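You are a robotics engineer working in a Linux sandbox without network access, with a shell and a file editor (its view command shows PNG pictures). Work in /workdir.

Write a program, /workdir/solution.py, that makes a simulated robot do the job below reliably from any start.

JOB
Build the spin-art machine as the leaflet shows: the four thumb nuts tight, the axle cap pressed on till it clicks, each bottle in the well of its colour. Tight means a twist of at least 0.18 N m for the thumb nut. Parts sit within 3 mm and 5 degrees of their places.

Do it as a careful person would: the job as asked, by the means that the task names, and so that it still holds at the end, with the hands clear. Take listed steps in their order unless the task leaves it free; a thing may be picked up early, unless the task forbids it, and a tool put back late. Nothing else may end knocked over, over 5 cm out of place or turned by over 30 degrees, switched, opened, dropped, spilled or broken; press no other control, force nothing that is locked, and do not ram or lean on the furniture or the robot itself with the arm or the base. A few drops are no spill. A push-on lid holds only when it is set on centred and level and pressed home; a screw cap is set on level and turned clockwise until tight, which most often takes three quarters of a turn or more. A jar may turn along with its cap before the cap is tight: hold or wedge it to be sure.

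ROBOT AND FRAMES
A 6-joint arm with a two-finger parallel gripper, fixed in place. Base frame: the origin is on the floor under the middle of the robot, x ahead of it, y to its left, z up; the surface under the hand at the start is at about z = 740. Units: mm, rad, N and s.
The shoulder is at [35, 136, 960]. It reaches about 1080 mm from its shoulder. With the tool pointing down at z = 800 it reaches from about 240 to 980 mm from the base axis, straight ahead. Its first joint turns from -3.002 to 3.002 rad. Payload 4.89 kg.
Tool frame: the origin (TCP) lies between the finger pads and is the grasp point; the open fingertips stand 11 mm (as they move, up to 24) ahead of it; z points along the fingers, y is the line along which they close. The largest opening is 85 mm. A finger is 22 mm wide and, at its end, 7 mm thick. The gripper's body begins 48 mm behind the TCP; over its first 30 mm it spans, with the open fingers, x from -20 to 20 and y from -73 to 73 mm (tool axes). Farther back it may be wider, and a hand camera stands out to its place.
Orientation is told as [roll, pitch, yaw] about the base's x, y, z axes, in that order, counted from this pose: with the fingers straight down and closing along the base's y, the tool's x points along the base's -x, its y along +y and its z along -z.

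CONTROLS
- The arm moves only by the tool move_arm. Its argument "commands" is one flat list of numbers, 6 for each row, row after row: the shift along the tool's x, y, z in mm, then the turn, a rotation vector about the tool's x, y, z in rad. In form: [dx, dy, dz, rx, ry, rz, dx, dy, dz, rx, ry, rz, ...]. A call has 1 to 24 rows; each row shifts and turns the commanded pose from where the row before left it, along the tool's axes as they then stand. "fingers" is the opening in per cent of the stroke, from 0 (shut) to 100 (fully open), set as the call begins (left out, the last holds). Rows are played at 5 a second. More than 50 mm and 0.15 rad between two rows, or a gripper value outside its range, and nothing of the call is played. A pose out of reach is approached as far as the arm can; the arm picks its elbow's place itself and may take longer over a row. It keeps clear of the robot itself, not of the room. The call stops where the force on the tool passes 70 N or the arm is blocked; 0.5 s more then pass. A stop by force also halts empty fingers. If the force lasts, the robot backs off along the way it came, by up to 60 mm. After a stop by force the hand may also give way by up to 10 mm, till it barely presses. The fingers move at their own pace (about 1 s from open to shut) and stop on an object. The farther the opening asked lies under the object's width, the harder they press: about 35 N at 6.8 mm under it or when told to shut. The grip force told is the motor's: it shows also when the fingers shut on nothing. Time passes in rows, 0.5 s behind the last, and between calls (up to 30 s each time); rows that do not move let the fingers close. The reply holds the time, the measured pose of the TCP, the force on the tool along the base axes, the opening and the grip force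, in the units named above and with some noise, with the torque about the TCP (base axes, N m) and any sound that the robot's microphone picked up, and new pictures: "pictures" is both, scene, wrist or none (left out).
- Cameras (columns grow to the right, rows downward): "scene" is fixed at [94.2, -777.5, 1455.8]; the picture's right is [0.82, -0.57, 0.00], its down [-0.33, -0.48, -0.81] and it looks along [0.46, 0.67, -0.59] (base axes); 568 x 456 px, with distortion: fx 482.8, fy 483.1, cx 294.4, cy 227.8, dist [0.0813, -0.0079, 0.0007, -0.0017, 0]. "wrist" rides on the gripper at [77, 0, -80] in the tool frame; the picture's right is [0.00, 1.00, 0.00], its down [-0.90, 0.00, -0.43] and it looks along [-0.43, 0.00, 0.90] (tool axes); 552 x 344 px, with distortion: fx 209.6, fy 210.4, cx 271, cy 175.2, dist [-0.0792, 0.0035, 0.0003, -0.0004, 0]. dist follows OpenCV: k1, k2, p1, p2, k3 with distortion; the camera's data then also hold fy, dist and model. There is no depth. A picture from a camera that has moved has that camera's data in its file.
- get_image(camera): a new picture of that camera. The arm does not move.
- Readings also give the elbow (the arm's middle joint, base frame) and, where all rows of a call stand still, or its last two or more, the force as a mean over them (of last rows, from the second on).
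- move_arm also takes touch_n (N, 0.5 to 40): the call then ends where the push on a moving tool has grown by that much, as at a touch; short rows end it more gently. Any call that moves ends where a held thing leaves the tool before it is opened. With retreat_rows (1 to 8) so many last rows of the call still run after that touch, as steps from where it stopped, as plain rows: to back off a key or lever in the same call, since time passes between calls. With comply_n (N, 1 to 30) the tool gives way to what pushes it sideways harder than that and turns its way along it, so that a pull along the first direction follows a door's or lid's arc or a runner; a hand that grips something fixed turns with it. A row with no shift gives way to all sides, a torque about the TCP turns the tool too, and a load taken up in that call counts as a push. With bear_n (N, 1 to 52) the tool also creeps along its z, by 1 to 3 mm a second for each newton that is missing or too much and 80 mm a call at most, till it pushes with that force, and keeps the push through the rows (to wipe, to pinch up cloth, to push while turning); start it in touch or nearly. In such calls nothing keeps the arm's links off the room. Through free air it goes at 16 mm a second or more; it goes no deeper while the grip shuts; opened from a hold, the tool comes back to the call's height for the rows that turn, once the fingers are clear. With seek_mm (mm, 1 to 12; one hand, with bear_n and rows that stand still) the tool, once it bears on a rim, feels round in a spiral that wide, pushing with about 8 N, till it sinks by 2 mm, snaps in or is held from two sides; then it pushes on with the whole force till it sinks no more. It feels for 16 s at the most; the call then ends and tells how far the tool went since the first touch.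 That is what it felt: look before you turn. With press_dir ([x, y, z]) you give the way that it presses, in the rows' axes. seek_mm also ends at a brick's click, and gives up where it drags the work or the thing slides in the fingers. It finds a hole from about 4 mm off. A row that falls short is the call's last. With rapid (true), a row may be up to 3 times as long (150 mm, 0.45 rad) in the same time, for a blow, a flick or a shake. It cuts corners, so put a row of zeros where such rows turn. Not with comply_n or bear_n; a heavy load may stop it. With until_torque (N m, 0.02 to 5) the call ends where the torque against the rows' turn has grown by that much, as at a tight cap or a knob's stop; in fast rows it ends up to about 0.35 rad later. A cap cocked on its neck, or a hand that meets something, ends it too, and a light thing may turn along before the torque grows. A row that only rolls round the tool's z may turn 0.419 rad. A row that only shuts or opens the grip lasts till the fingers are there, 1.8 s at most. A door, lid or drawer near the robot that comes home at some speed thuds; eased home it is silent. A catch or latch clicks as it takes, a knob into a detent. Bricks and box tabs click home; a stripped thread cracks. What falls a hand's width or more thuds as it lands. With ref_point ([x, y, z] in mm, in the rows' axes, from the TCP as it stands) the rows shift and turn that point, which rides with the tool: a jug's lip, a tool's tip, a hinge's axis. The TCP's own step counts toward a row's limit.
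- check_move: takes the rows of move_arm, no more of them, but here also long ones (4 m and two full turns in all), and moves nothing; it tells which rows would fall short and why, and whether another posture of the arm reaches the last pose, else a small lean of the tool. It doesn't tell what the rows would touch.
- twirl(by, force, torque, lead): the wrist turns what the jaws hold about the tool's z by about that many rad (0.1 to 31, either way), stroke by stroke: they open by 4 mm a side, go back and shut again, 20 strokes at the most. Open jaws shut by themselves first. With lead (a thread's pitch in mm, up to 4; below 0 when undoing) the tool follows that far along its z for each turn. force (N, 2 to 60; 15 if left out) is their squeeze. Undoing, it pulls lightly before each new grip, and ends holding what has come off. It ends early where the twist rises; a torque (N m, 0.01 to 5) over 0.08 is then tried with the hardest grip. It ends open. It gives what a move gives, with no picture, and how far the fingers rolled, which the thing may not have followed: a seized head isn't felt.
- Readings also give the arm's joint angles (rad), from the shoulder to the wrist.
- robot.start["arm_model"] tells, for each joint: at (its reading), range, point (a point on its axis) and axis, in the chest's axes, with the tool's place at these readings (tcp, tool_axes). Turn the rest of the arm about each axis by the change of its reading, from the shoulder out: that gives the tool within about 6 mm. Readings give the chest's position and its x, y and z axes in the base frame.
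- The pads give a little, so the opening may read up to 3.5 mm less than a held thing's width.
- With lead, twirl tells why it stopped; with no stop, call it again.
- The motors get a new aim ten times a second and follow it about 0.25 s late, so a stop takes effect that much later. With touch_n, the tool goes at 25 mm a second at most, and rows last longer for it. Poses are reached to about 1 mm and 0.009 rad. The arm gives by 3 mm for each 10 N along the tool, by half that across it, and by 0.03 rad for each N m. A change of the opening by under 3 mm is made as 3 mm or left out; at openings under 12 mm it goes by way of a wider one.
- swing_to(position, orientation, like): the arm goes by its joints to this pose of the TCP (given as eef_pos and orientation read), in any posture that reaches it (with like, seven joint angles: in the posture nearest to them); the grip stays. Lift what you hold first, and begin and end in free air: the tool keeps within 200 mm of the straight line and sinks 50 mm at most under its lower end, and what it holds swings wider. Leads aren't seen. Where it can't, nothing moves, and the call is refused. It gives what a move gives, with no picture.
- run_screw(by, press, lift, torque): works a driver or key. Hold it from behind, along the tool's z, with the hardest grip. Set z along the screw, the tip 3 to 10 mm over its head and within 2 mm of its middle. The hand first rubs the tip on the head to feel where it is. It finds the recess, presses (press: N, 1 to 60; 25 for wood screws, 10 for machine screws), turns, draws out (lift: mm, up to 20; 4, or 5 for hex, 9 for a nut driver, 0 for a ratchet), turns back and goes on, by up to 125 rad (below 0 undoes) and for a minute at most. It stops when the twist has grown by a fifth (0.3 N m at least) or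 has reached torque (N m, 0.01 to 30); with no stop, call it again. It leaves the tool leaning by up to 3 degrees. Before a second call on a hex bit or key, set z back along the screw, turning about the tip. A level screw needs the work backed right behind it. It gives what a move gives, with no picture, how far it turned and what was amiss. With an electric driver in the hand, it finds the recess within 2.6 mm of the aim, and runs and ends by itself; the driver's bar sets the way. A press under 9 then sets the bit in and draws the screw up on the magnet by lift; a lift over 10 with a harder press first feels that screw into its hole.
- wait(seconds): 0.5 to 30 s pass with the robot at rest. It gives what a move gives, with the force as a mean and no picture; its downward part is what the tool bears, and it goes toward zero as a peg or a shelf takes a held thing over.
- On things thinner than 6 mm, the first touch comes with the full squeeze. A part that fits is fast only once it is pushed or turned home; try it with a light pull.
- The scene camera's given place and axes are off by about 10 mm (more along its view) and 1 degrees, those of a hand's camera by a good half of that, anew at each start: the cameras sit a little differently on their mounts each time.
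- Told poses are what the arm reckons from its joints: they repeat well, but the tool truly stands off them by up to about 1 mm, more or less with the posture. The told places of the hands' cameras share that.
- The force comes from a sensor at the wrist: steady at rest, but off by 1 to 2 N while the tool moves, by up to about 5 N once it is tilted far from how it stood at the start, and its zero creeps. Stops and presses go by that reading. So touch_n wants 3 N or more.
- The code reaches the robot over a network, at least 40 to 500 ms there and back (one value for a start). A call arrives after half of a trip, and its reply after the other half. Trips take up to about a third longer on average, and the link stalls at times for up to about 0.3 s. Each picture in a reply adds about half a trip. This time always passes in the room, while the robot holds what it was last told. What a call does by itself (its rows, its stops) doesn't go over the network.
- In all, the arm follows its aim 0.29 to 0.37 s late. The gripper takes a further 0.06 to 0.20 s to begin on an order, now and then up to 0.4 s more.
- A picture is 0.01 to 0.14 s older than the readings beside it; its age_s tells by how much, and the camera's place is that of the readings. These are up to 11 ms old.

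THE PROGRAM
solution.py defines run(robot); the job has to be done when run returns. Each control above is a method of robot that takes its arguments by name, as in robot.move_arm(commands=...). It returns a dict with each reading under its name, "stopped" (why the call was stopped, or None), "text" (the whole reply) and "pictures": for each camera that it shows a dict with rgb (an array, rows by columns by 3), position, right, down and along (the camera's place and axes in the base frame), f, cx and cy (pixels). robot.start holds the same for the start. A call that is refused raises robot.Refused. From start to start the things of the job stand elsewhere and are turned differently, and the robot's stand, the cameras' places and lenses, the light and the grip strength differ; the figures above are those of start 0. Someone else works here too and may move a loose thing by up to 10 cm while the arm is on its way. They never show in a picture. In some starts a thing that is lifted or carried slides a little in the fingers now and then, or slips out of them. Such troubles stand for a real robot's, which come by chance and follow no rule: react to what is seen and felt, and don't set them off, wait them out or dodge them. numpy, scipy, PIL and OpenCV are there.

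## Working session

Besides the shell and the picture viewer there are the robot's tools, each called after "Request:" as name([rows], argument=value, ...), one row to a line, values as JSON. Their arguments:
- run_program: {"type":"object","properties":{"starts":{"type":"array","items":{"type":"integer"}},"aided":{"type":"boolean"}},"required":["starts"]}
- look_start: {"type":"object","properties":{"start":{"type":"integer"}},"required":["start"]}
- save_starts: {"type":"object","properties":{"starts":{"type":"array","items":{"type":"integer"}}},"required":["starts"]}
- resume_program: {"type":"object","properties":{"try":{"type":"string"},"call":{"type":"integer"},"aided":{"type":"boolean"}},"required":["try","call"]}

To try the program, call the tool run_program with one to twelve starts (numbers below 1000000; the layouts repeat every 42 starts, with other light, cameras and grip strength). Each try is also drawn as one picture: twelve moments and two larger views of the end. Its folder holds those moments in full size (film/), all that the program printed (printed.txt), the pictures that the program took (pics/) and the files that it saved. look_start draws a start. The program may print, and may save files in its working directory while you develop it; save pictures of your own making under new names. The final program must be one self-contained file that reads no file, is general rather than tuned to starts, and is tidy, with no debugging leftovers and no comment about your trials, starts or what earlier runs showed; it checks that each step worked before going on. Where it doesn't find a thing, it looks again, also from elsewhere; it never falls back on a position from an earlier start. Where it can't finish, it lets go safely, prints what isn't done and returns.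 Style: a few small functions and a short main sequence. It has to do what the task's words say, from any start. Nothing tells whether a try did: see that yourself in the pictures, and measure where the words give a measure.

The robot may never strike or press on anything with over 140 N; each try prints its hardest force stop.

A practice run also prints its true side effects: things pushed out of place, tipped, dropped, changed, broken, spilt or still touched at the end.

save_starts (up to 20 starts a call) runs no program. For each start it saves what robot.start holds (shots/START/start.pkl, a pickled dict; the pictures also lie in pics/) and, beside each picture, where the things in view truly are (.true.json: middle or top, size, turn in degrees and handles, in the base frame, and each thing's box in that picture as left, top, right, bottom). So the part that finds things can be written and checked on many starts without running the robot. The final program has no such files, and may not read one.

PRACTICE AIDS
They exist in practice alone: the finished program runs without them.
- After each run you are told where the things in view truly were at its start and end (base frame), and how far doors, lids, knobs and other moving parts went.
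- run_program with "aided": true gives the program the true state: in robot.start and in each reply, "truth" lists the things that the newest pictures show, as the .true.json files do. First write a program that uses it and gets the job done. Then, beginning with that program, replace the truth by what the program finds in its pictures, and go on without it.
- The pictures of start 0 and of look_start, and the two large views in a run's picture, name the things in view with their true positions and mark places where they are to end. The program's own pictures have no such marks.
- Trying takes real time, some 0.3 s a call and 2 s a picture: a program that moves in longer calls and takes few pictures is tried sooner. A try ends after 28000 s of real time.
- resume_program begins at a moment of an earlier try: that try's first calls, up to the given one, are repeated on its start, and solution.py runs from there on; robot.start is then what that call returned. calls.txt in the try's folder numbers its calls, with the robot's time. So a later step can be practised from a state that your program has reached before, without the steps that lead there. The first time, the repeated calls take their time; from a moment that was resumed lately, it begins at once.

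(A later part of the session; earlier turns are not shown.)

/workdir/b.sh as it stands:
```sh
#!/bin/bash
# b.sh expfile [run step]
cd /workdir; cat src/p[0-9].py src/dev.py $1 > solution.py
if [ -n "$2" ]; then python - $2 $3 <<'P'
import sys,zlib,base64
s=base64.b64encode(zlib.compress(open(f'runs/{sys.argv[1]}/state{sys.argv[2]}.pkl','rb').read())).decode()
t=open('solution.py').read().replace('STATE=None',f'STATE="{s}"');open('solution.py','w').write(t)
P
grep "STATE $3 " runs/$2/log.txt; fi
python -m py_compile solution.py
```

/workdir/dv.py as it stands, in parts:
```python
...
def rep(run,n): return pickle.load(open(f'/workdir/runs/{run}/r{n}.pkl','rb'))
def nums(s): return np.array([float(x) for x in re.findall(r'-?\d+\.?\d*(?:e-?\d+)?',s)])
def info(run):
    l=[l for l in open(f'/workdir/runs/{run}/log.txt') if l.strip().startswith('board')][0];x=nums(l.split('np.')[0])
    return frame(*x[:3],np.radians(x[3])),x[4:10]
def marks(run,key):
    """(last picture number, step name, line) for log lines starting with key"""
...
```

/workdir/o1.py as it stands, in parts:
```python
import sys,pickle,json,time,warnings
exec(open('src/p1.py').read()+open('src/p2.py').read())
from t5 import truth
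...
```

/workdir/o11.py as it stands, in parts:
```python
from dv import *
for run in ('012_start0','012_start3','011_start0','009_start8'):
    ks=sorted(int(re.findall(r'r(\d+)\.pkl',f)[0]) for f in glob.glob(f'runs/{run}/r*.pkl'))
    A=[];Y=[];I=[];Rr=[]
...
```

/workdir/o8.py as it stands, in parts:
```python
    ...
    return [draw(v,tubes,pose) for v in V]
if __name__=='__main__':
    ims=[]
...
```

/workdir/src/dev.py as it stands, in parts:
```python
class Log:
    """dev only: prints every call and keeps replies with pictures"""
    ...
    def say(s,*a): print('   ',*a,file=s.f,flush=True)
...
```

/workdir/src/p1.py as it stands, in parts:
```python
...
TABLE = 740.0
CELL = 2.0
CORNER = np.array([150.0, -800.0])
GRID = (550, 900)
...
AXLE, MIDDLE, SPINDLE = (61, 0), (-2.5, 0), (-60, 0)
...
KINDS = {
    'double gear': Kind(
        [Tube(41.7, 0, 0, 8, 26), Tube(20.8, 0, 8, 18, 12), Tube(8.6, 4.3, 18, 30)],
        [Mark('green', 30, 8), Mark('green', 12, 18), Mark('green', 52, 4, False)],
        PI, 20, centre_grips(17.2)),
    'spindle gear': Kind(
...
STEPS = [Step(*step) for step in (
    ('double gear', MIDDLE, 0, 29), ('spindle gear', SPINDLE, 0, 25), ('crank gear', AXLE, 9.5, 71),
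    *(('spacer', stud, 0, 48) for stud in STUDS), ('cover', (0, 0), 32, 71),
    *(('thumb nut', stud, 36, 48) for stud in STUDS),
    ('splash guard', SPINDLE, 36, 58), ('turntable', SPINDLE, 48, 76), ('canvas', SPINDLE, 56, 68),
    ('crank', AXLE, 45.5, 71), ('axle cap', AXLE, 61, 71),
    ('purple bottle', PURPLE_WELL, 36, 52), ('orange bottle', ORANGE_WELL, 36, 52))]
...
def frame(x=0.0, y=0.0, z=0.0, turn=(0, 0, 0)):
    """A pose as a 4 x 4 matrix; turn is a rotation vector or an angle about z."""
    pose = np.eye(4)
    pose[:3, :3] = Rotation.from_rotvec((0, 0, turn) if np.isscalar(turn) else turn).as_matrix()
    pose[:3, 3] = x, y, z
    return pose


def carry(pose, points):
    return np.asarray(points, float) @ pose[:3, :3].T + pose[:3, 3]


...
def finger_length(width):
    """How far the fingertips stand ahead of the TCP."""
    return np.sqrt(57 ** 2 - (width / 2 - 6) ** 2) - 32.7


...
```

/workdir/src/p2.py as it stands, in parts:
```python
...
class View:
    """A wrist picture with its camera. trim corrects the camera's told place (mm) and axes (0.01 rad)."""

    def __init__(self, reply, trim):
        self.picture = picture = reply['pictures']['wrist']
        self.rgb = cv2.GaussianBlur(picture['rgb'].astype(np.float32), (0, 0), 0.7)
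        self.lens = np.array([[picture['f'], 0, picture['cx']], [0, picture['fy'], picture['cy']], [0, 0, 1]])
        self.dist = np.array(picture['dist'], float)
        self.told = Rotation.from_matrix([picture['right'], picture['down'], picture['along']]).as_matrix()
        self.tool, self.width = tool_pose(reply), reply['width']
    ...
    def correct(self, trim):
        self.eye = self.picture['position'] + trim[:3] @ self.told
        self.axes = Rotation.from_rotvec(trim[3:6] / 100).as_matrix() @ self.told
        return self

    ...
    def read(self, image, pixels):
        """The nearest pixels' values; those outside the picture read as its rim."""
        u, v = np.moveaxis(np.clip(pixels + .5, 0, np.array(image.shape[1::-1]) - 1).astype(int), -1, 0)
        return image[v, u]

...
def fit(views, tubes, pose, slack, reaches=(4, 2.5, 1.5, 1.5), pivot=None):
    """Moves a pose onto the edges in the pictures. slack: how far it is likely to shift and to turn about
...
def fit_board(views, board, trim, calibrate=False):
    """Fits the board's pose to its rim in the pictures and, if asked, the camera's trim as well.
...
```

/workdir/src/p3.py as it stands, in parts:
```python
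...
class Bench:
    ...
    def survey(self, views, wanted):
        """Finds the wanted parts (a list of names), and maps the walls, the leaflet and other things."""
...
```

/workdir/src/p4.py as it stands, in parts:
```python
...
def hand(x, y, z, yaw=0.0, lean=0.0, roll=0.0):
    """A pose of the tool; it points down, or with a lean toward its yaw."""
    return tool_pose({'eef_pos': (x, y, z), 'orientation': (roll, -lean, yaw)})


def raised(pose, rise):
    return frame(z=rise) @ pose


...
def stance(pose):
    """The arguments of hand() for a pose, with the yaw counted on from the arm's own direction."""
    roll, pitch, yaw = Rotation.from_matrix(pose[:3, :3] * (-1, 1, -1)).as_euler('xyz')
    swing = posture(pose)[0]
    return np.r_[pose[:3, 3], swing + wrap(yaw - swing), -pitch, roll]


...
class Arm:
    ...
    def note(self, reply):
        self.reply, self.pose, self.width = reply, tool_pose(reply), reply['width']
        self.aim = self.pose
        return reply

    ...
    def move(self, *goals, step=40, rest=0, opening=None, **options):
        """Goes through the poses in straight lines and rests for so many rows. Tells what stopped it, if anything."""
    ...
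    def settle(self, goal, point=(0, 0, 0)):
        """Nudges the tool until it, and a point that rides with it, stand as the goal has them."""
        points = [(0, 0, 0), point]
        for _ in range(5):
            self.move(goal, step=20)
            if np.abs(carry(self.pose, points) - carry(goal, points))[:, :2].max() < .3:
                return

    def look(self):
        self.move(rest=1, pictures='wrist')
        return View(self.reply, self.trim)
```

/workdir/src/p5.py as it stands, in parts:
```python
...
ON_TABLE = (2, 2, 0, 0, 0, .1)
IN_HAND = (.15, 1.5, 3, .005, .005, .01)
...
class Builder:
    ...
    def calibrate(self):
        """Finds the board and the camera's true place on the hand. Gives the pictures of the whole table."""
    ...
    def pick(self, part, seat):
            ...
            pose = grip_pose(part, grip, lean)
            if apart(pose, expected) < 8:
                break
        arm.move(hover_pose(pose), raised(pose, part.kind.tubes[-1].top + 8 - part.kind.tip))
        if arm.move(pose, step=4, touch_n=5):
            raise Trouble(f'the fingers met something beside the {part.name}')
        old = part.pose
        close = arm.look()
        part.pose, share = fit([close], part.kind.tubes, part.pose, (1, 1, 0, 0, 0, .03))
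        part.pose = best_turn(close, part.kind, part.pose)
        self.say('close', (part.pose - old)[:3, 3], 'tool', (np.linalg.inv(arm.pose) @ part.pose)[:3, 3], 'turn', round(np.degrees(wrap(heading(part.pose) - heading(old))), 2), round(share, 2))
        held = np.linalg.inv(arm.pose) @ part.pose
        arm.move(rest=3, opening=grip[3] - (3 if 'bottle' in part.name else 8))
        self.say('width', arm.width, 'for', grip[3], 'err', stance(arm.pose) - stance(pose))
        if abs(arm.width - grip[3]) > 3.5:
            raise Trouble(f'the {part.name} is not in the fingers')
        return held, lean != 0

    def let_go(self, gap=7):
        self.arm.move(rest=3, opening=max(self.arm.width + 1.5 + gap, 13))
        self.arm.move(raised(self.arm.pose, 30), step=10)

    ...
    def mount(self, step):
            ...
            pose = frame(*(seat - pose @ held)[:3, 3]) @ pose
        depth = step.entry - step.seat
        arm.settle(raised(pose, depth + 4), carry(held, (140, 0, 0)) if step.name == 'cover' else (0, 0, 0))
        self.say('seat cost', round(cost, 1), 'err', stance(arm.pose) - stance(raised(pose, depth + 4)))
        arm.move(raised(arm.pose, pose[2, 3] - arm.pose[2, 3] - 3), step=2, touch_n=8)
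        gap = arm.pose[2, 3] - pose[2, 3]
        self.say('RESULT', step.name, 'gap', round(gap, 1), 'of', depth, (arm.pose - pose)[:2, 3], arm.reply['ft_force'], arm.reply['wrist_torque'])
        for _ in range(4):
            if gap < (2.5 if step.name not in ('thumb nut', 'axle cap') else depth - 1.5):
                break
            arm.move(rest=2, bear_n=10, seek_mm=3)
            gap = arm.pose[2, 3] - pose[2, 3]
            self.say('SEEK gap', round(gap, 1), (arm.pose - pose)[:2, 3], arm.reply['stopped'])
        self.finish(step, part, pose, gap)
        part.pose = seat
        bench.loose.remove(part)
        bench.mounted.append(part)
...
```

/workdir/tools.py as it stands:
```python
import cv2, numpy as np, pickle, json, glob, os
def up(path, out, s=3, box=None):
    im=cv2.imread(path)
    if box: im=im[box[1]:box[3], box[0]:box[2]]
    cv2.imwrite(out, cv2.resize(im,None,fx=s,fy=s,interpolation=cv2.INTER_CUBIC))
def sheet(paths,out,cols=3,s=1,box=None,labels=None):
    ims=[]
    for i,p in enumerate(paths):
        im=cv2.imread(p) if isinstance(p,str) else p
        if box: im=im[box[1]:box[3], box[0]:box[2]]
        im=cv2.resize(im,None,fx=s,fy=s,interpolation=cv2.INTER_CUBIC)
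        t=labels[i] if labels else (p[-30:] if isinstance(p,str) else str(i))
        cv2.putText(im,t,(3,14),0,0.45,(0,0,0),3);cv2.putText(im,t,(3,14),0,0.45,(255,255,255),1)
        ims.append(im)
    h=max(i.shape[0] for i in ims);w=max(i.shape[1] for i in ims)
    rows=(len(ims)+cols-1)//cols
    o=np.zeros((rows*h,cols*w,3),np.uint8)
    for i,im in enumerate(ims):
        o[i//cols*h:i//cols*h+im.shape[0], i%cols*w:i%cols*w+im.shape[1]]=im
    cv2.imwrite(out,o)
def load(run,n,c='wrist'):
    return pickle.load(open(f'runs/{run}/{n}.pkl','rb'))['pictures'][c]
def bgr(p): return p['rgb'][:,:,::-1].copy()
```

View /workdir/v/a.png

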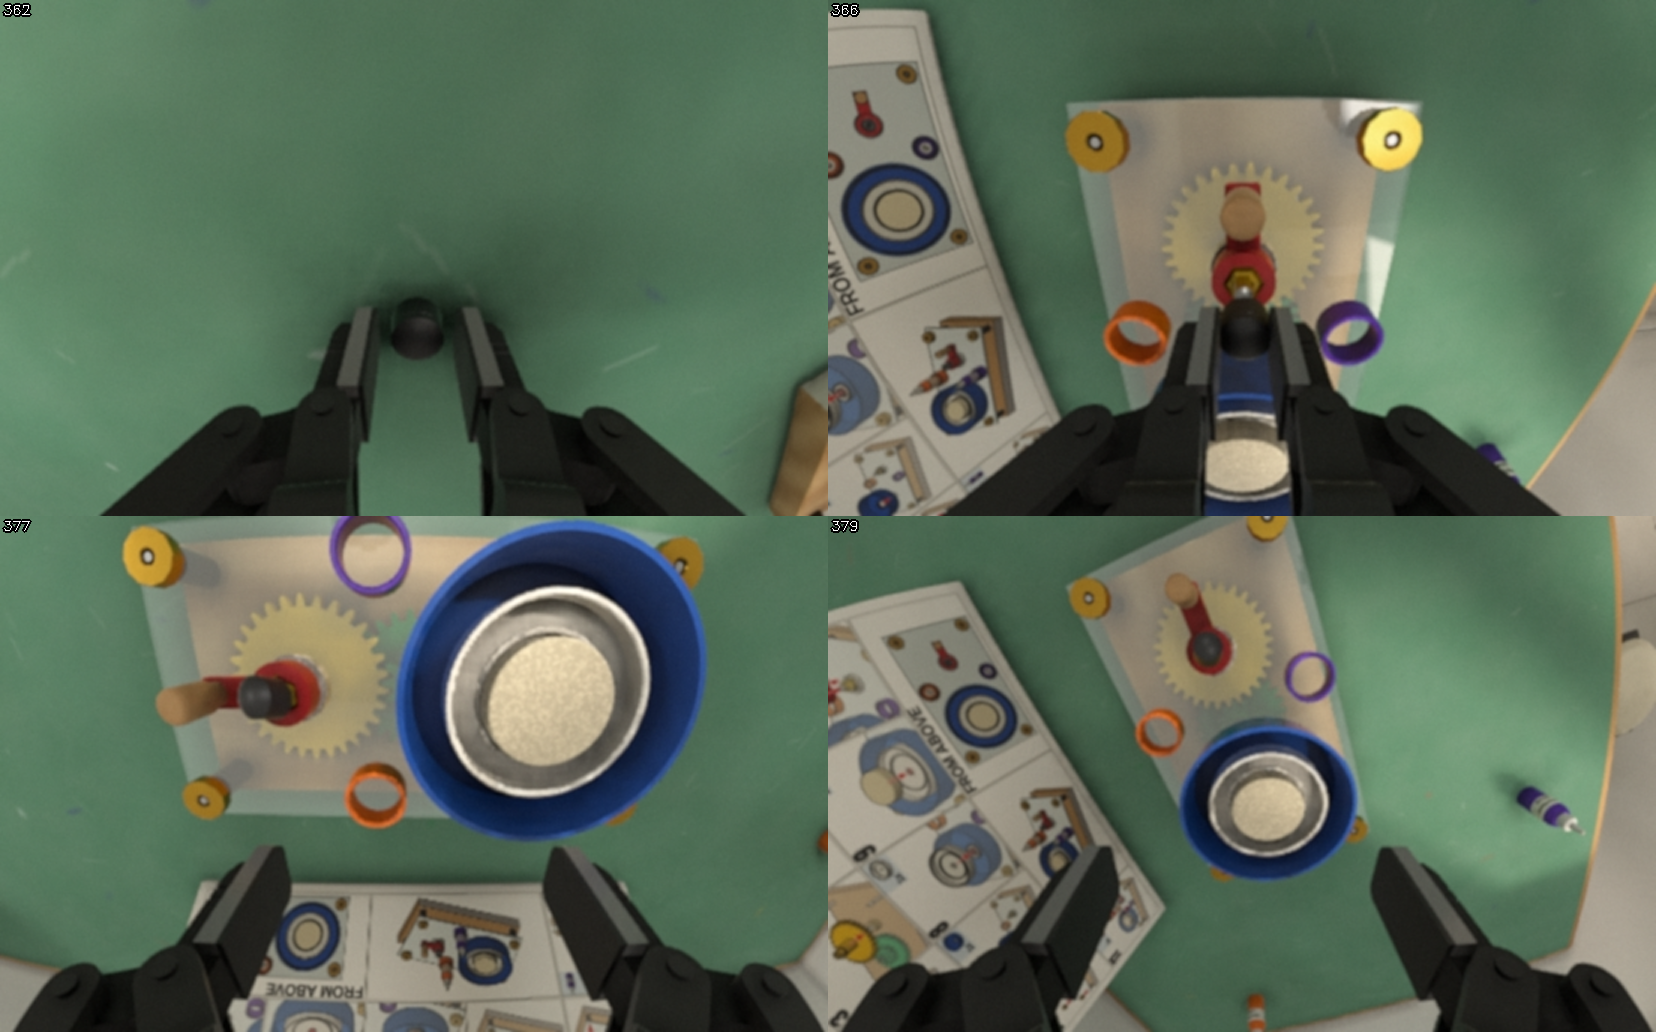

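```bash
cd /workdir; python - <<'E'
p=open('src/p2.py').read()
p=p.replace("self.eye = self.picture['position'] + trim[:3] @ self.told","self.eye = carry(self.tool, CAMERA + trim[:3])")
p=p.replace('''"""A wrist picture with its camera. trim corrects the camera's told place (mm) and axes (0.01 rad)."""''','''"""A wrist picture with its camera. trim corrects the camera's place on the hand (mm) and its axes (0.01 rad)."""''')
open('src/p2.py','w').write(p)
p=open('src/p1.py').read()
p=p.replace("CELL = 2.0\n","CAMERA = np.array([77.0, 0.0, -80.0])\nCELL = 2.0\n")
open('src/p1.py','w').write(p)
E
cat > o12.py <<'E'
from dv import *
def recal(run):
    b,_=info(run);ks=sorted(int(re.findall(r'r(\d+)\.pkl',f)[0]) for f in glob.glob(f'runs/{run}/r*.pkl'))
    V=[View(rep(run,k),np.zeros(6)) for k in ks[1:12]]
    return fit_board(V,b,np.zeros(6),True)
if __name__=='__main__':
  for run in ('012_start0','012_start3'):
    b,trim,ag=recal(run);print(run,b[:3,3],trim,ag)
    C=marks(run,'close');F=marks(run,'fit')
    for n,name,t in marks(run,'in hand'):
        c=max(m for m in C if m[0]<n);f=max(m for m in F if m[0]<n);x=nums(f[2]);K=KINDS[name]
        va,vc,vh=[View(rep(run,k),trim) for k in (f[0],c[0],n)]
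        p=frame(*x[:3],np.radians(x[3]));p[:2,3]-=(.8,-.6)
        pa=fit([va],K.tubes,p,ON_TABLE)[0];pc=fit([vc],K.tubes,pa,(1,1,0,0,0,.03))[0];p2=fit([va,vc],K.tubes,pc,(1,1,1.5,0,0,.03))[0]
        held=np.linalg.inv(vc.tool)@p2
        ph,sh=fit([vh],K.tubes,vh.tool@held,IN_HAND,(6,4,2.5,1.5,1.5),carry(vh.tool,(0,0,12)));now=np.linalg.inv(vh.tool)@ph
        print(f'{name:14}','close-above',vc.tool[:3,:3].T@(pc-pa)[:3,3],'two-view z',round(p2[2,3]-pc[2,3],2),'held',held[:3,3],'hand',now[:3,3],'dz',round(now[2,3]-held[2,3],1),round(sh,2))
E
python o12.py
```

```text
012_start0 [607.88  40.46 768.82] [-2.27 -6.97  2.61  0.13  0.4   1.7 ] 1253
double gear    close-above [-0.42  0.08  0.  ] two-view z 1.17 held [ 2.04 -0.01 43.51] hand [ 1.95  0.65 47.27] dz 3.8 0.34
spindle gear   close-above [-0.59  0.14  0.  ] two-view z 0.7 held [ 2.32  0.17 49.47] hand [ 2.07  1.04 48.83] dz -0.6 0.53
crank gear     close-above [-0.25  0.16  0.  ] two-view z 1.02 held [ 2.05 -0.48 38.76] hand [ 1.8   0.9  38.47] dz -0.3 0.62
spacer         close-above [-0.87  0.01 -0.  ] two-view z 1.03 held [ 1.58  0.28 34.65] hand [ 1.33  0.87 34.42] dz -0.2 0.75
spacer         close-above [-0.59  0.01  0.  ] two-view z 0.58 held [ 1.81  0.82 35.2 ] hand [ 1.5   0.7  35.58] dz 0.4 0.75
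spacer         close-above [-0.05  0.43  0.  ] two-view z -0.22 held [ 0.85  0.23 36.7 ] hand [ 0.75  0.59 36.59] dz -0.1 0.81
spacer         close-above [-0.95 -0.04  0.  ] two-view z 0.75 held [ 0.75  0.07 35.83] hand [ 0.53  0.72 36.02] dz 0.2 0.79
cover          close-above [0.36 0.05 0.  ] two-view z 1.26 held [  0.35 -58.22  27.9 ] hand [  0.5  -58.61  27.81] dz -0.1 0.62
thumb nut      close-above [-0.96  0.14  0.  ] two-view z 1.64 held [ 1.73  0.81 26.54] hand [ 1.71  0.62 26.85] dz 0.3 0.7
thumb nut      close-above [-0.55  0.36 -0.  ] two-view z 1.13 held [ 1.81  0.31 26.75] hand [ 1.71  0.96 27.17] dz 0.4 0.75
thumb nut      close-above [-0.27  0.23  0.  ] two-view z -0.26 held [ 1.16  0.97 28.14] hand [ 1.08  0.78 28.08] dz -0.1 0.69
thumb nut      close-above [-0.69  0.04  0.  ] two-view z 0.47 held [ 1.92  0.67 27.6 ] hand [ 1.83  1.01 27.31] dz -0.3 0.69
splash guard   close-above [ 0.16 -0.1  -0.  ] two-view z 1.43 held [ 3.17 -1.64 25.74] hand [ 2.91  0.86 25.64] dz -0.1 0.68
turntable      close-above [ 0.07 -0.36  0.  ] two-view z 1.59 held [  1.14 -44.    33.1 ] hand [  0.33 -42.72  32.71] dz -0.4 0.71
canvas         close-above [-0.5   0.11 -0.  ] two-view z 1.02 held [ 0.82  1.3  23.66] hand [ 0.85  1.06 23.95] dz 0.3 0.62
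012_start3 [758.41 189.38 767.72] [-7.62 -2.54 10.78 -0.06  0.7   0.29] 1289
double gear    close-above [ 0.12  0.32 -0.  ] two-view z 0.99 held [ 2.24 -0.2  43.18] hand [ 2.06  0.12 44.41] dz 1.2 0.57
spindle gear   close-above [-0.4   0.51  0.  ] two-view z 0.78 held [ 2.06 -0.12 50.  ] hand [ 2.02 -0.38 49.79] dz -0.2 0.44
crank gear     close-above [ 0.08 -0.08  0.  ] two-view z 1.37 held [ 3.34  0.31 38.5 ] hand [ 3.32 -0.16 38.67] dz 0.2 0.58
spacer         close-above [-0.51  0.3   0.  ] two-view z 0.24 held [ 1.8   0.58 36.53] hand [ 1.57 -0.34 37.33] dz 0.8 0.72
spacer         close-above [-0.44  0.39  0.  ] two-view z -0.16 held [ 0.02  0.9  36.44] hand [-0.17  0.05 37.16] dz 0.7 0.77
spacer         close-above [-0.48  0.3   0.  ] two-view z -0.01 held [ 0.69  1.27 35.89] hand [ 0.32 -0.03 36.39] dz 0.5 0.79
spacer         close-above [-0.23 -0.01  0.  ] two-view z -0.56 held [ 1.    0.43 36.94] hand [ 0.99 -0.17 37.44] dz 0.5 0.62
cover          close-above [-0.57 -0.19 -0.  ] two-view z 0.73 held [ -0.34 -58.8   29.27] hand [ -0.61 -59.32  27.62] dz -1.7 0.59
thumb nut      close-above [ 0.02 -0.32  0.  ] two-view z 0.2 held [ 1.34 -0.12 27.58] hand [ 1.28  0.35 27.74] dz 0.2 0.6
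thumb nut      close-above [-0.81  0.4  -0.  ] two-view z 0.72 held [ 0.83  1.   27.25] hand [ 0.74  0.17 27.63] dz 0.4 0.65
thumb nut      close-above [-0.49  0.63 -0.  ] two-view z 0.38 held [ 1.18  1.16 27.4 ] hand [ 1.09 -0.19 27.36] dz -0.0 0.63
thumb nut      close-above [-0.52  0.25 -0.  ] two-view z -0.25 held [ 0.47  0.79 28.33] hand [ 0.4   0.28 28.68] dz 0.4 0.72
splash guard   close-above [-0.61  0.03 -0.  ] two-view z 1.31 held [ 1.41  0.46 25.97] hand [ 1.42  0.25 26.33] dz 0.4 0.64
turntable      close-above [-0.18 -0.04  0.  ] two-view z 1.2 held [  0.88 -43.65  34.17] hand [  0.38 -43.41  32.88] dz -1.3 0.71
canvas         close-above [-0.18  0.18 -0.  ] two-view z 0.64 held [ 0.13  0.64 24.25] hand [ 0.03  0.01 24.31] dz 0.1 0.68
crank          close-above [-0.27 -0.11  0.  ] two-view z 0.73 held [-0.54  0.36 27.56] hand [-0.53  0.07 27.71] dz 0.2 0.57
axle cap       close-above [-0.95  0.31  0.  ] two-view z 1.57 held [ 1.35  0.37 27.21] hand [ 1.13 -0.63 28.25] dz 1.0 0.56
```

```bash
cd /workdir; python - <<'E'
p=open('src/p5.py').read()
p=p.replace('''        part.pose, share = fit([close], part.kind.tubes, part.pose, (1, 1, 0, 0, 0, .03))
''','''        part.pose, share = fit([above, close], part.kind.tubes, part.pose, (1, 1, 1.5, 0, 0, .03))
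''')
p=p.replace("opening=grip[3] - (3 if 'bottle' in part.name else 8))","opening=grip[3] - 10)")
p=p.replace("else depth - 1.5)","else 9 if step.name == 'thumb nut' else 99)")
open('src/p5.py','w').write(p)
p=open('src/p1.py').read()
p=p.replace("('turntable', SPINDLE, 48, 76), ('canvas', SPINDLE, 56, 68),\n    ('crank', AXLE, 45.5, 71)","('turntable', SPINDLE, 50, 76), ('canvas', SPINDLE, 58, 70),\n    ('crank', AXLE, 47, 71)")
open('src/p1.py','w').write(p)
E
cat > exp/e7.py <<'E'
np.set_printoptions(precision=2,suppress=True,linewidth=200)
def roll(arm,by,size=.415,rest=0,**k):
    n=int(np.ceil(abs(by)/size))
    return arm.note(arm.robot.move_arm(commands=[0.]*6*rest+[0.,0.,0.,0.,0.,float(by/n)]*n,**k))
def finish(self,step,part,pose,gap):
    arm=self.arm;q=lambda:arm.reply['joint angles'][-1]
    if step.name=='thumb nut':
        self.nuts=getattr(self,'nuts',0)+1
        for s in range(9):
            r=roll(arm,2.9-q(),rest=1,fingers=18.,until_torque=.1)
            if r['stopped']: break
            roll(arm,-2.9-q(),rest=1,fingers=41.)
            if s==0: arm.settle(frame(*(pose-arm.pose)[:3,3]*(0,0,1))@arm.pose)
        if q()>0:
            roll(arm,-3.,rest=1,fingers=41.);arm.move(rest=1,opening=0)
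        for s in range(14):
            r=roll(arm,.08,rest=0)
            self.say('TZ',q(),r['wrist_torque'][2])
            if self.nuts==1 and r['wrist_torque'][2]>.27: break
        self.let_go();return
    if step.name=='axle cap':
        for s in range(7):
            r=arm.note(arm.robot.move_arm(commands=[0.,0.,1.,0.,0.,0.]+[0.]*12))
            self.say('CAP',round(arm.pose[2,3]-pose[2,3],1),r['mean force'])
        self.let_go();arm.look()
        top=hand(*carry(pose@self.held,(0,0,15+finger_length(0))),stance(pose)[3])
        arm.move(raised(top,22),opening=0);arm.settle(raised(top,14))
        arm.move(raised(arm.pose,-16),step=2,touch_n=4)
        for s in range(16):
            r=arm.note(arm.robot.move_arm(commands=[0.,0.,1.5,0.,0.,0.]+[0.]*12))
            self.say('TOP',(arm.pose-top)[:3,3],r['orientation'],r['mean force'],r['wrist_torque'],'heard' in r['text'])
            if r['mean force'][2]>55 or r['stopped']: break
        arm.note(arm.robot.move_arm(commands=[0.,0.,-10,0.,0.,0.]*4))
        arm.settle(raised(top,14));arm.move(raised(arm.pose,-20),step=2,touch_n=4);self.say('AFTER',(arm.pose-top)[:3,3])
        arm.move(raised(arm.pose,20));return
    self.let_go()
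Builder.finish=finish
def run(robot):
    robot=Log(robot);B=Builder(robot)
    views=B.calibrate();B.bench.survey(views,[s.name for s in STEPS])
    for i in (16,3,4,5,6,7,8,9,17):
        step=STEPS[i];robot.say('=====',step.name)
        try: B.mount(step)
        except Trouble as e: robot.say('TROUBLE',e);break
E
./b.sh exp/e7.py; (for i in $(seq 1 20); do sleep 60; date; top -bn1 | head -12 | tail -6; done > /tmp/top.txt 2>&1 &)
```

```text
(no output)
```

Request:
run_program(starts=[0,3,8,11])

```text
start 0: the program ran to its end; ended at 499 s after 233 calls; force stops 0; side effects: none; picture: runs/013_start0/film.png
truly, at the start (base frame, mm): spindle gear middle [382.0, -232.0, 769.0], turned -68.0 degrees; double gear middle [394.0, -378.0, 755.0], turned -108.0 degrees; crank gear middle [534.0, -203.0, 765.0], turned -80.0 degrees; spacer middle [492.0, 166.0, 756.0], turned -46.0 degrees; spacer middle [725.0, 175.0, 756.0], turned -25.0 degrees; spacer middle [444.0, 40.0, 756.0], turned -56.0 degrees; spacer middle [738.0, 129.0, 756.0], turned 51.0 degrees; gear cover middle [628.0, 320.0, 750.0], turned 0.0 degrees; splash guard middle [708.0, -229.0, 760.0], turned -91.0 degrees; turntable middle [740.0, -416.0, 750.0], turned -172.0 degrees; round canvas middle [391.0, 486.0, 748.0], turned 91.0 degrees; crank middle [737.0, -92.0, 760.0], turned -84.0 degrees; dropper bottle middle [821.0, 474.0, 780.0], turned -117.0 degrees; dropper bottle middle [353.0, 352.0, 780.0], turned 142.0 degrees; thumb nut middle [395.0, 143.0, 746.0], turned -64.0 degrees; thumb nut middle [453.0, -13.0, 746.0], turned -129.0 degrees
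truly, at the end (base frame, mm): spindle gear middle [382.0, -232.0, 769.0], turned -68.0 degrees; double gear middle [394.0, -378.0, 755.0], turned -108.0 degrees; crank gear middle [534.0, -203.0, 765.0], turned -80.0 degrees; spacer middle [546.0, 164.0, 784.0], turned 25.0 degrees; spacer middle [671.0, 163.0, 784.0], turned 40.0 degrees; spacer middle [544.0, -82.0, 784.0], turned -141.0 degrees; spacer middle [670.0, -83.0, 784.0], turned -1.0 degrees; gear cover middle [608.0, 40.0, 810.0], turned -91.0 degrees; splash guard middle [708.0, -229.0, 760.0], turned -91.0 degrees; turntable middle [740.0, -416.0, 750.0], turned -172.0 degrees; round canvas middle [391.0, 486.0, 748.0], turned 91.0 degrees; crank middle [737.0, -92.0, 760.0], turned -84.0 degrees; dropper bottle middle [821.0, 474.0, 780.0], turned -117.0 degrees; dropper bottle middle [353.0, 352.0, 780.0], turned 142.0 degrees; thumb nut middle [454.0, 79.0, 746.0], turned -79.0 degrees; thumb nut middle [453.0, -13.0, 746.0], turned -129.0 degrees

start 3: the program ran to its end; ended at 629 s after 295 calls; force stops 0; side effects: none; picture: runs/013_start3/film.png
truly, at the start (base frame, mm): spindle gear middle [693.0, -233.0, 769.0], turned -119.0 degrees; double gear middle [673.0, -95.0, 755.0], turned -84.0 degrees; crank gear middle [565.0, 79.0, 765.0], turned -93.0 degrees; spacer middle [994.0, 451.0, 756.0], turned 106.0 degrees; spacer middle [649.0, 258.0, 756.0], turned -2.0 degrees; spacer middle [750.0, -64.0, 756.0], turned -36.0 degrees; spacer middle [906.0, 229.0, 756.0], turned 71.0 degrees; gear cover middle [770.0, 472.0, 750.0], turned 1.0 degrees; splash guard middle [873.0, -45.0, 760.0], turned -90.0 degrees; turntable middle [830.0, -210.0,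 750.0], turned -173.0 degrees; round canvas middle [790.0, 648.0, 748.0], turned 50.0 degrees; crank middle [891.0, 118.0, 760.0], turned 76.0 degrees; dropper bottle middle [469.0, 405.0, 780.0], turned -76.0 degrees; dropper bottle middle [907.0, 658.0, 780.0], turned -59.0 degrees; thumb nut middle [631.0, 336.0, 746.0], turned 145.0 degrees; thumb nut middle [610.0, 272.0, 746.0], turned -8.0 degrees
truly, at the end (base frame, mm): spindle gear middle [693.0, -233.0, 769.0], turned -119.0 degrees; double gear middle [673.0, -95.0, 755.0], turned -84.0 degrees; crank gear middle [565.0, 79.0, 765.0], turned -93.0 degrees; spacer middle [823.0, 314.0, 784.0], turned -148.0 degrees; spacer middle [697.0, 314.0, 784.0], turned 12.0 degrees; spacer middle [822.0, 68.0, 784.0], turned 60.0 degrees; spacer middle [695.0, 68.0, 784.0], turned 141.0 degrees; gear cover middle [760.0, 192.0, 810.0], turned -90.0 degrees; splash guard middle [873.0, -45.0, 760.0], turned -90.0 degrees; turntable middle [830.0, -210.0, 750.0], turned -173.0 degrees; round canvas middle [790.0, 648.0, 748.0], turned 50.0 degrees; crank middle [891.0, 118.0, 760.0], turned 76.0 degrees; dropper bottle middle [699.0, 171.0, 844.0], turned -106.0 degrees; dropper bottle middle [907.0, 658.0, 780.0], turned -59.0 degrees; thumb nut middle [697.0, 315.0, 810.0], turned 127.0 degrees; thumb nut middle [610.0, 272.0, 746.0], turned -8.0 degrees

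start 8: the program ran to its end; ended at 84 s after 35 calls; force stops 0; side effects: none; picture: runs/013_start8/film.png
truly, at the start (base frame, mm): spindle gear middle [706.0, -418.0, 769.0], turned 83.0 degrees; double gear middle [655.0, -318.0, 755.0], turned -95.0 degrees; crank gear middle [909.0, -373.0, 765.0], turned 47.0 degrees; spacer middle [623.0, -28.0, 756.0], turned -7.0 degrees; spacer middle [988.0, 421.0, 756.0], turned -86.0 degrees; spacer middle [930.0, 293.0, 756.0], turned 2.0 degrees; spacer middle [574.0, -57.0, 756.0], turned 143.0 degrees; gear cover middle [724.0, 410.0, 750.0], turned 84.0 degrees; splash guard middle [873.0, -195.0, 760.0], turned -90.0 degrees; turntable middle [453.0, -208.0, 750.0], turned -120.0 degrees; round canvas middle [895.0, 548.0, 748.0], turned -59.0 degrees; crank middle [906.0, -54.0, 760.0], turned -94.0 degrees; dropper bottle middle [566.0, 266.0, 780.0], turned 51.0 degrees; dropper bottle middle [868.0, 342.0, 780.0], turned 16.0 degrees; thumb nut middle [771.0, -215.0, 746.0], turned 113.0 degrees; thumb nut middle [530.0, 125.0, 746.0], turned 19.0 degrees
truly, at the end (base frame, mm): spindle gear middle [706.0, -418.0, 769.0], turned 83.0 degrees; double gear middle [655.0, -318.0, 755.0], turned -95.0 degrees; spacer middle [623.0, -28.0, 756.0], turned -7.0 degrees; spacer middle [988.0, 421.0, 756.0], turned -86.0 degrees; spacer middle [930.0, 293.0, 756.0], turned 2.0 degrees; spacer middle [574.0, -57.0, 756.0], turned 143.0 degrees; gear cover middle [724.0, 410.0, 750.0], turned 84.0 degrees; splash guard middle [873.0, -195.0, 760.0], turned -90.0 degrees; turntable middle [453.0, -208.0, 750.0], turned -120.0 degrees; round canvas middle [895.0, 548.0, 748.0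], turned -59.0 degrees; crank middle [906.0, -54.0, 760.0], turned -94.0 degrees; dropper bottle middle [566.0, 266.0, 780.0], turned 51.0 degrees; dropper bottle middle [868.0, 342.0, 780.0], turned 16.0 degrees; thumb nut middle [771.0, -215.0, 746.0], turned 113.0 degrees; thumb nut middle [530.0, 125.0, 746.0], turned 19.0 degrees; thumb nut middle [675.0, -229.0, 746.0], turned -158.0 degrees

start 11: the program ran to its end; ended at 427 s after 202 calls; force stops 0; side effects: none; picture: runs/013_start11/film.png
truly, at the start (base frame, mm): spindle gear middle [678.0, -388.0, 769.0], turned -171.0 degrees; double gear middle [629.0, -188.0, 755.0], turned -84.0 degrees; crank gear middle [495.0, -167.0, 765.0], turned -146.0 degrees; spacer middle [897.0, 521.0, 756.0], turned -83.0 degrees; spacer middle [805.0, 93.0, 756.0], turned 148.0 degrees; spacer middle [502.0, 286.0, 756.0], turned 45.0 degrees; spacer middle [923.0, 420.0, 756.0], turned 80.0 degrees; gear cover middle [678.0, 420.0, 750.0], turned 0.0 degrees; splash guard middle [773.0, -95.0, 760.0], turned -90.0 degrees; turntable middle [796.0, -272.0, 750.0], turned -156.0 degrees; round canvas middle [370.0, 381.0, 748.0], turned 162.0 degrees; crank middle [803.0, 34.0, 760.0], turned -84.0 degrees; dropper bottle middle [730.0, 568.0, 780.0], turned 55.0 degrees; dropper bottle middle [770.0, 631.0, 780.0], turned 155.0 degrees; thumb nut middle [796.0, 211.0, 746.0], turned -23.0 degrees; thumb nut middle [527.0, 178.0, 746.0], turned -148.0 degrees
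truly, at the end (base frame, mm): spindle gear middle [678.0, -388.0, 769.0], turned -171.0 degrees; double gear middle [629.0, -188.0, 755.0], turned -84.0 degrees; crank gear middle [495.0, -167.0, 765.0], turned -146.0 degrees; spacer middle [723.0, 262.0, 784.0], turned -63.0 degrees; spacer middle [721.0, 16.0, 784.0], turned 117.0 degrees; spacer middle [597.0, 264.0, 784.0], turned 106.0 degrees; spacer middle [595.0, 17.0, 784.0], turned 129.0 degrees; gear cover middle [660.0, 139.0, 810.0], turned -90.0 degrees; splash guard middle [773.0, -95.0, 760.0], turned -90.0 degrees; turntable middle [796.0, -272.0, 750.0], turned -156.0 degrees; round canvas middle [370.0, 381.0, 748.0], turned 162.0 degrees; crank middle [803.0, 34.0, 760.0], turned -84.0 degrees; dropper bottle middle [730.0, 568.0, 780.0], turned 55.0 degrees; thumb nut middle [796.0, 211.0, 746.0], turned -23.0 degrees; thumb nut middle [527.0, 178.0, 746.0], turned -148.0 degrees; thumb nut middle [370.0, 96.0, 746.0], turned 113.0 degrees
```

```bash
cd /workdir; sed -n '15,28p' /tmp/top.txt; for s in 0 3 8 11; do echo "######## $s"; ls -l --time-style=full-iso runs/013_start$s/{r2.pkl,log.txt} | cut -c45-; grep -v '^#' runs/013_start$s/log.txt | grep -v -E '^ +(sight|fit|STATE|width|close|plan|seat|in hand|after|track)' | cut -c1-150 | sed 's/; the commanded pose is now the measured one//; s/stopped in row 2: it sank and bears again, or is held from two sides/sank/' | awk '/TZ/{printf "%s:%s ",$2,$3;next}{print}' ; done
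```

```text
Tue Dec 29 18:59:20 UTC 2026
  PID USER      PR  NI    VIRT    RES    SHR S  %CPU  %MEM     TIME+ COMMAND
 3232 agent     20   0  711432 288408  59252 S  29.7   7.1   0:15.71 python3.13
 3225 agent     20   0  689120 265472  58636 S  19.8   6.5   0:14.50 python3.13
 3228 agent     20   0   18880  15224   8752 S   9.9   0.4   0:00.69 python3.13
    1 root      10 -10   69136  16132   9956 S   5.0   0.4   0:31.09 process_a+
    2 root      20   0       0      0      0 S   0.0   0.0   0:00.00 kthreadd
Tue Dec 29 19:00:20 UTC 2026
  PID USER      PR  NI    VIRT    RES    SHR S  %CPU  %MEM     TIME+ COMMAND
 3232 agent     20   0  711432 288408  59252 S  34.6   7.1   0:17.01 python3.13
    1 root      10 -10   69136  16132   9956 S   4.9   0.4   0:31.50 process_a+
 3009 root      20   0       0      0      0 I   4.9   0.0   0:01.63 kdamond.0
 3228 agent     20   0   18880  15232   8752 S   4.9   0.4   0:00.92 python3.13
    2 root      20   0       0      0      0 S   0.0   0.0   0:00.00 kthreadd
######## 0
9:04:39.949795656 +0000 runs/013_start0/log.txt
8:56:39.559526495 +0000 runs/013_start0/r2.pkl
    board [607.66  40.48 768.72] -90.05994882035341 [-2.4  -6.64  2.35  0.04  0.47  1.76] 1310 [np.float32(0.0), np.float32(152.17177)]
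    ===== axle cap
    aside [470.  96.]
    gap 0.5706100192923031
    RESULT axle cap gap 9.8 of 10 [ 0.76 -1.09] [1.5, -0.9, -1.1] [-0.17, 0.05, 0.0]
    CAP 10.1 [0.28, 0.51, 1.56]
    CAP 8.4 [2.24, -1.61, 1.83]
    CAP 7.4 [1.83, -3.41, 0.7]
    CAP 6.7 [2.19, -2.19, 0.59]
    CAP 5.6 [1.8, -3.04, 0.74]
    CAP 4.7 [1.65, -2.9, 0.63]
    CAP 3.9 [1.4, -3.36, 0.55]
    TOP [ 0.26 -0.5   3.1 ] [0.003, 0.002, -1.924] [-0.31, 0.25, 2.9] [-0.01, 0.0, 0.01] False
    TOP [ 0.56 -0.6   3.  ] [0.005, 0.002, -1.924] [-0.97, 0.47, 7.37] [-0.01, 0.02, 0.0] False
    TOP [ 0.66 -0.7   3.  ] [0.005, 0.0, -1.924] [-1.95, 0.57, 9.92] [-0.01, 0.04, 0.0] False
    TOP [ 0.56 -0.6   2.9 ] [0.009, 0.0, -1.924] [-1.21, 0.0, 13.91] [-0.05, 0.04, 0.01] False
    TOP [ 0.66 -0.8   2.8 ] [0.005, 0.0, -1.923] [-3.56, 0.9, 16.95] [-0.03, 0.07, 0.0] False
    TOP [ 0.56 -0.7   2.7 ] [0.009, 0.0, -1.924] [-3.02, 0.36, 21.01] [-0.03, 0.07, 0.01] False
    TOP [ 0.56 -0.8   2.6 ] [0.009, 0.0, -1.924] [-3.25, 0.45, 23.5] [-0.03, 0.04, 0.0] False
    TOP [ 0.36 -0.7   2.  ] [0.009, 0.0, -1.924] [-4.07, 1.01, 24.62] [-0.11, 0.04, -0.01] True
    TOP [ 0.46 -0.7   1.9 ] [0.007, 0.0, -1.924] [-6.96, 2.52, 29.16] [-0.09, 0.13, -0.01] False
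    TOP [ 0.36 -0.7   1.9 ] [0.01, 0.0, -1.924] [-5.54, 1.5, 31.31] [-0.05, 0.07, 0.0] False
    TOP [ 0.46 -0.7   1.9 ] [0.007, 0.0, -1.924] [-8.62, 2.95, 36.2] [-0.09, 0.16, -0.01] False
    TOP [ 0.36 -0.7   1.8 ] [0.01, 0.0, -1.924] [-7.26, 2.01, 38.37] [-0.09, 0.1, 0.0] False
    TOP [ 0.46 -0.8   1.8 ] [0.009, 0.0, -1.924] [-10.29, 3.39, 43.32] [-0.03, 0.19, -0.02] False
    TOP [ 0.36 -0.7   1.8 ] [0.012, 0.0, -1.923] [-8.8, 2.43, 45.47] [-0.05, 0.14, -0.01] False
    TOP [ 0.46 -0.8   1.7 ] [0.009, 0.0, -1.923] [-11.84, 3.84, 50.26] [-0.04, 0.23, -0.02] False
    TOP [ 0.36 -0.7   1.7 ] [0.012, 0.0, -1.925] [-10.27, 2.81, 52.6] [-0.05, 0.18, -0.03] False
    AFTER [ 0.06 -0.5   2.  ]
    ===== spacer
    RESULT spacer gap 1.3 of 48 [ 0.48 -0.78] [1.1, 0.2, 0.5] [-0.07, 0.07, 0.02]
    ===== spacer
    RESULT spacer gap 1.2 of 48 [-0.2  -0.31] [-0.1, 0.6, 1.4] [-0.05, -0.04, 0.01]
    ===== spacer
    RESULT spacer gap 0.3 of 48 [ 0.42 -1.05] [0.2, 0.1, 0.9] [-0.1, -0.01, -0.01]
    ===== spacer
    RESULT spacer gap 1.7 of 48 [-0.4  -0.27] [-0.8, -0.6, 1.1] [0.03, -0.11, 0.01]
    ===== cover
    RESULT cover gap 17.4 of 39 [0.54 0.82] [-0.2, 0.8, -1.1] [-0.04, -0.06, 0.02]
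    SEEK gap 1.3 [1.04 1.12] sank
    ===== thumb nut
    RESULT thumb nut gap 12.4 of 12 [-0.02  0.25] [-0.5, -0.3, 0.3] [0.04, -0.09, 0.01]
    SEEK gap 5.9 [ 0.38 -1.75] sank
-1.222:0.22 -1.138:0.28     ===== thumb nut
    aside [454.  80.]
    gap 0.5311348296604592
    TROUBLE stopped in row 5: the held thing left the tool
######## 3
9:08:32.248998602 +0000 runs/013_start3/log.txt
8:56:39.760733208 +0000 runs/013_start3/r2.pkl
    board [758.51 189.54 767.72] -90.06661840815381 [-7.66 -2.65 10.66 -0.09  0.68  0.22] 1289 [np.float32(0.0), np.float32(148.17142)]
    ===== axle cap
    RESULT axle cap gap 2.6 of 10 [-0.19 -0.57] [0.2, -0.2, 1.5] [0.03, 0.0, 0.0]
    CAP 2.5 [-0.14, -0.03, 2.64]
    CAP 2.5 [-0.57, -0.05, 4.75]
    CAP 2.4 [-1.19, -0.12, 6.85]
    CAP 2.4 [-1.7, -0.08, 8.86]
    CAP 2.3 [-2.28, -0.09, 10.99]
    CAP 2.1 [-2.69, -0.1, 12.24]
    CAP 1.3 [-2.73, -0.06, 12.49]
    TOP [-0.11  0.1   3.7 ] [-0.002, 0.005, -1.574] [-0.97, 0.15, 2.67] [-0.01, -0.14, 0.01] False
    TOP [0.09 0.2  3.6 ] [-0.002, -0.002, -1.572] [-1.6, 0.2, 6.83] [-0.07, -0.06, -0.01] False
    TOP [0.19 0.2  3.6 ] [-0.002, -0.004, -1.572] [-2.46, 0.47, 9.09] [-0.05, -0.1, 0.0] False
    TOP [0.19 0.2  3.5 ] [-0.002, -0.004, -1.572] [-3.62, 0.47, 13.05] [-0.1, -0.08, 0.0] False
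    TOP [0.09 0.3  3.5 ] [0.002, -0.006, -1.575] [-1.39, -0.15, 14.87] [-0.09, -0.16, 0.0] False
    TOP [0.19 0.2  3.5 ] [0.0, -0.003, -1.572] [-4.83, 0.3, 19.06] [-0.02, -0.03, 0.0] False
    TOP [0.09 0.3  3.4 ] [0.003, -0.005, -1.574] [-2.88, -0.24, 20.85] [-0.07, -0.09, 0.01] False
    TOP [0.29 0.2  3.4 ] [0.002, -0.003, -1.573] [-6.2, 0.27, 24.94] [-0.05, 0.01, 0.0] False
    TOP [0.09 0.3  3.4 ] [0.003, -0.005, -1.574] [-4.48, -0.25, 26.96] [-0.07, -0.03, 0.0] False
    TOP [0.29 0.2  3.3 ] [0.002, -0.003, -1.572] [-7.67, 0.25, 30.97] [-0.13, -0.02, 0.0] False
    TOP [0.19 0.3  3.3 ] [0.005, -0.005, -1.573] [-6.05, -0.32, 33.02] [-0.07, -0.02, 0.0] False
    TOP [0.29 0.2  3.3 ] [0.004, -0.003, -1.573] [-9.21, 0.23, 37.04] [-0.04, 0.09, 0.01] False
    TOP [0.19 0.3  3.2 ] [0.007, -0.003, -1.573] [-7.69, -0.37, 39.02] [-0.08, 0.07, 0.0] False
    TOP [0.19 0.3  3.2 ] [0.007, -0.005, -1.573] [-7.98, -0.52, 41.07] [-0.08, 0.07, 0.01] False
    TOP [0.19 0.3  3.2 ] [0.007, -0.005, -1.573] [-9.02, -0.48, 45.02] [-0.05, 0.09, 0.0] False
    TOP [0.19 0.3  3.2 ] [0.008, -0.005, -1.573] [-9.61, -0.57, 47.15] [-0.09, 0.14, 0.0] False
    AFTER [-0.41  0.2   3.5 ]
    ===== spacer
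    RESULT spacer gap 46.5 of 48 [0.27 0.83] [-1.1, 0.6, 0.7] [-0.01, -0.11, 0.01]
    SEEK gap -0.3 [-0.13  1.53] sank
    ===== spacer
    RESULT spacer gap 0.3 of 48 [0.97 0.96] [-0.8, 0.3, 1.6] [-0.05, -0.14, 0.01]
    ===== spacer
    RESULT spacer gap 46.4 of 48 [ 0.63 -0.16] [-0.3, 0.7, 1.1] [-0.03, -0.03, 0.0]
    SEEK gap -2.4 [0.43 3.04] sank
    ===== spacer
    aside [630. 208.]
    gap 0.28733182494033827
    RESULT spacer gap -0.6 of 48 [-0.11  0.53] [-3.0, 4.0, 7.2] [-0.15, 0.03, -0.01]
    ===== cover
    RESULT cover gap 2.1 of 39 [-0.17  0.5 ] [-0.1, 0.2, -0.7] [0.04, -0.04, 0.01]
    ===== thumb nut
    RESULT thumb nut gap 6.3 of 12 [-0.37  0.06] [-0.8, 0.5, 1.6] [-0.02, -0.18, -0.01]
-1.018:0.19 -0.935:0.14 -0.852:0.12 -0.773:0.07 -0.688:-0.01 -0.618:0.15 -0.536:0.25 -0.459:0.21 -0.377:0.14 -0.297:0.11 -0.211:0.07 -0.131:0.01 -0.058:0.13 0.021:0.24     ===== thumb nut
    RESULT thumb nut gap 6.4 of 12 [-0.43  0.12] [-0.6, 0.1, 2.0] [0.01, -0.1, 0.0]
-2.29:0.17 -2.213:0.2 -2.131:0.19 -2.053:0.17 -1.97:0.13 -1.888:0.08 -1.81:0.04 -1.73:0.07 -1.655:0.17 -1.573:0.2 -1.496:0.16 -1.41:0.12 -1.328:0.07 -1.244:0.02     ===== purple bottle
    RESULT purple bottle gap 15.3 of 16 [0.06 0.38] [0.3, 2.2, 1.8] [0.02, -0.06, -0.03]
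    SEEK gap 0.4 [0.46 1.38] sank
######## 8
8:57:50.496971534 +0000 runs/013_start8/log.txt
8:56:40.011670398 +0000 runs/013_start8/r2.pkl
    board [756.37  40.82 766.72] -89.94792005222757 [ 0.25 -1.72 -5.2   0.96 -1.03 -0.53] 1190 [np.float32(0.0), np.float32(155.0767)]
    ===== axle cap
    TROUBLE stopped in row 15: the held thing left the tool
######## 11
9:02:52.460984271 +0000 runs/013_start11/log.txt
8:56:39.790869420 +0000 runs/013_start11/r2.pkl
    board [659.21 140.12 768.62] -89.99543425435505 [-4.45  1.58 -7.6   0.42 -0.21  0.1 ] 1273 [np.float32(0.0), np.float32(159.88214)]
    ===== axle cap
    RESULT axle cap gap 3.6 of 10 [ 0.09 -0.04] [0.0, 0.5, 1.4] [-0.04, -0.01, 0.02]
    CAP 3.6 [-0.24, 0.21, 2.99]
    CAP 3.5 [-0.63, 0.35, 5.22]
    CAP 3.4 [-0.18, 2.02, 7.36]
    CAP 3.3 [-1.37, 0.7, 9.45]
    CAP 3.2 [-0.88, 2.11, 11.6]
    CAP 2.0 [-1.79, 0.58, 12.14]
    CAP 1.3 [-0.92, 1.82, 12.08]
    TOP [0.07 0.02 3.4 ] [0.002, 0.003, -0.698] [-0.07, 0.0, 2.81] [-0.03, 0.01, 0.03] False
    TOP [0.17 0.12 3.3 ] [0.002, 0.002, -0.698] [-1.04, 0.23, 7.17] [-0.04, 0.01, 0.02] False
    TOP [0.27 0.22 3.2 ] [0.002, 0.002, -0.698] [-1.69, 0.33, 9.69] [-0.03, 0.05, 0.02] False
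    TOP [0.37 0.22 3.1 ] [0.002, 0.002, -0.698] [-2.89, 0.23, 14.04] [-0.03, 0.09, 0.02] False
    TOP [0.37 0.22 3.1 ] [0.002, 0.002, -0.698] [-3.63, 0.21, 16.56] [-0.04, 0.08, 0.02] False
    TOP [0.27 0.22 2.9 ] [0.002, 0.002, -0.698] [-4.46, 0.38, 20.53] [-0.03, 0.13, 0.02] False
    TOP [0.27 0.62 1.9 ] [0.002, 0.002, -0.698] [-4.78, 0.67, 21.79] [-0.04, 0.19, 0.01] True
    TOP [0.27 0.72 1.9 ] [0.002, 0.002, -0.698] [-5.21, 0.52, 23.6] [-0.02, 0.19, 0.02] False
    TOP [0.27 0.82 1.8 ] [0.002, 0.0, -0.698] [-6.32, 0.48, 28.04] [0.0, 0.24, 0.02] False
    TOP [0.27 0.92 1.8 ] [0.002, 0.0, -0.698] [-6.94, 0.61, 30.42] [-0.01, 0.22, 0.01] False
    TOP [0.27 1.02 1.7 ] [0.002, 0.0, -0.698] [-8.02, 0.66, 34.76] [-0.02, 0.3, 0.01] False
    TOP [0.17 0.92 1.7 ] [0.005, 0.0, -0.698] [-7.29, 2.57, 36.8] [0.02, 0.28, 0.0] False
    TOP [0.17 1.02 1.7 ] [0.007, 0.0, -0.698] [-8.17, 2.94, 41.06] [0.01, 0.29, -0.01] False
    TOP [0.17 1.12 1.7 ] [0.007, 0.0, -0.698] [-8.72, 3.02, 43.5] [0.05, 0.32, -0.01] False
    TOP [0.17 1.12 1.6 ] [0.007, -0.002, -0.698] [-9.7, 3.1, 47.68] [0.03, 0.34, -0.02] False
    TOP [0.17 1.32 1.6 ] [0.007, -0.002, -0.698] [-10.25, 3.12, 50.19] [0.02, 0.35, -0.01] False
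    AFTER [0.17 0.32 2.3 ]
    ===== spacer
    RESULT spacer gap 50.1 of 48 [ 0.   -0.34] [0.2, -0.3, 0.7] [0.01, 0.0, 0.0]
    SEEK gap 1.8 [4.1  0.46] sank
    ===== spacer
    RESULT spacer gap -0.4 of 48 [0.03 0.5 ] [0.1, 0.1, 0.8] [-0.05, 0.01, 0.02]
    ===== spacer
    aside [518.  96.]
    gap 0.35889240968424474
    RESULT spacer gap -0.7 of 48 [0.53 0.2 ] [-1.3, 0.5, 8.0] [-0.06, 0.09, 0.0]
    ===== spacer
    aside [518.  96.]
    gap 0.3453097326230363
    RESULT spacer gap 1.2 of 48 [-0.55 -0.1 ] [0.2, -0.1, 1.1] [0.01, 0.02, 0.02]
    ===== cover
    RESULT cover gap 17.0 of 39 [-0.43 -0.66] [0.3, -0.2, -1.5] [0.1, 0.05, -0.01]
    SEEK gap 2.6 [0.37 0.34] sank
    SEEK gap -0.8 [3.17 0.04] sank
    TROUBLE the board is not to be seen
```

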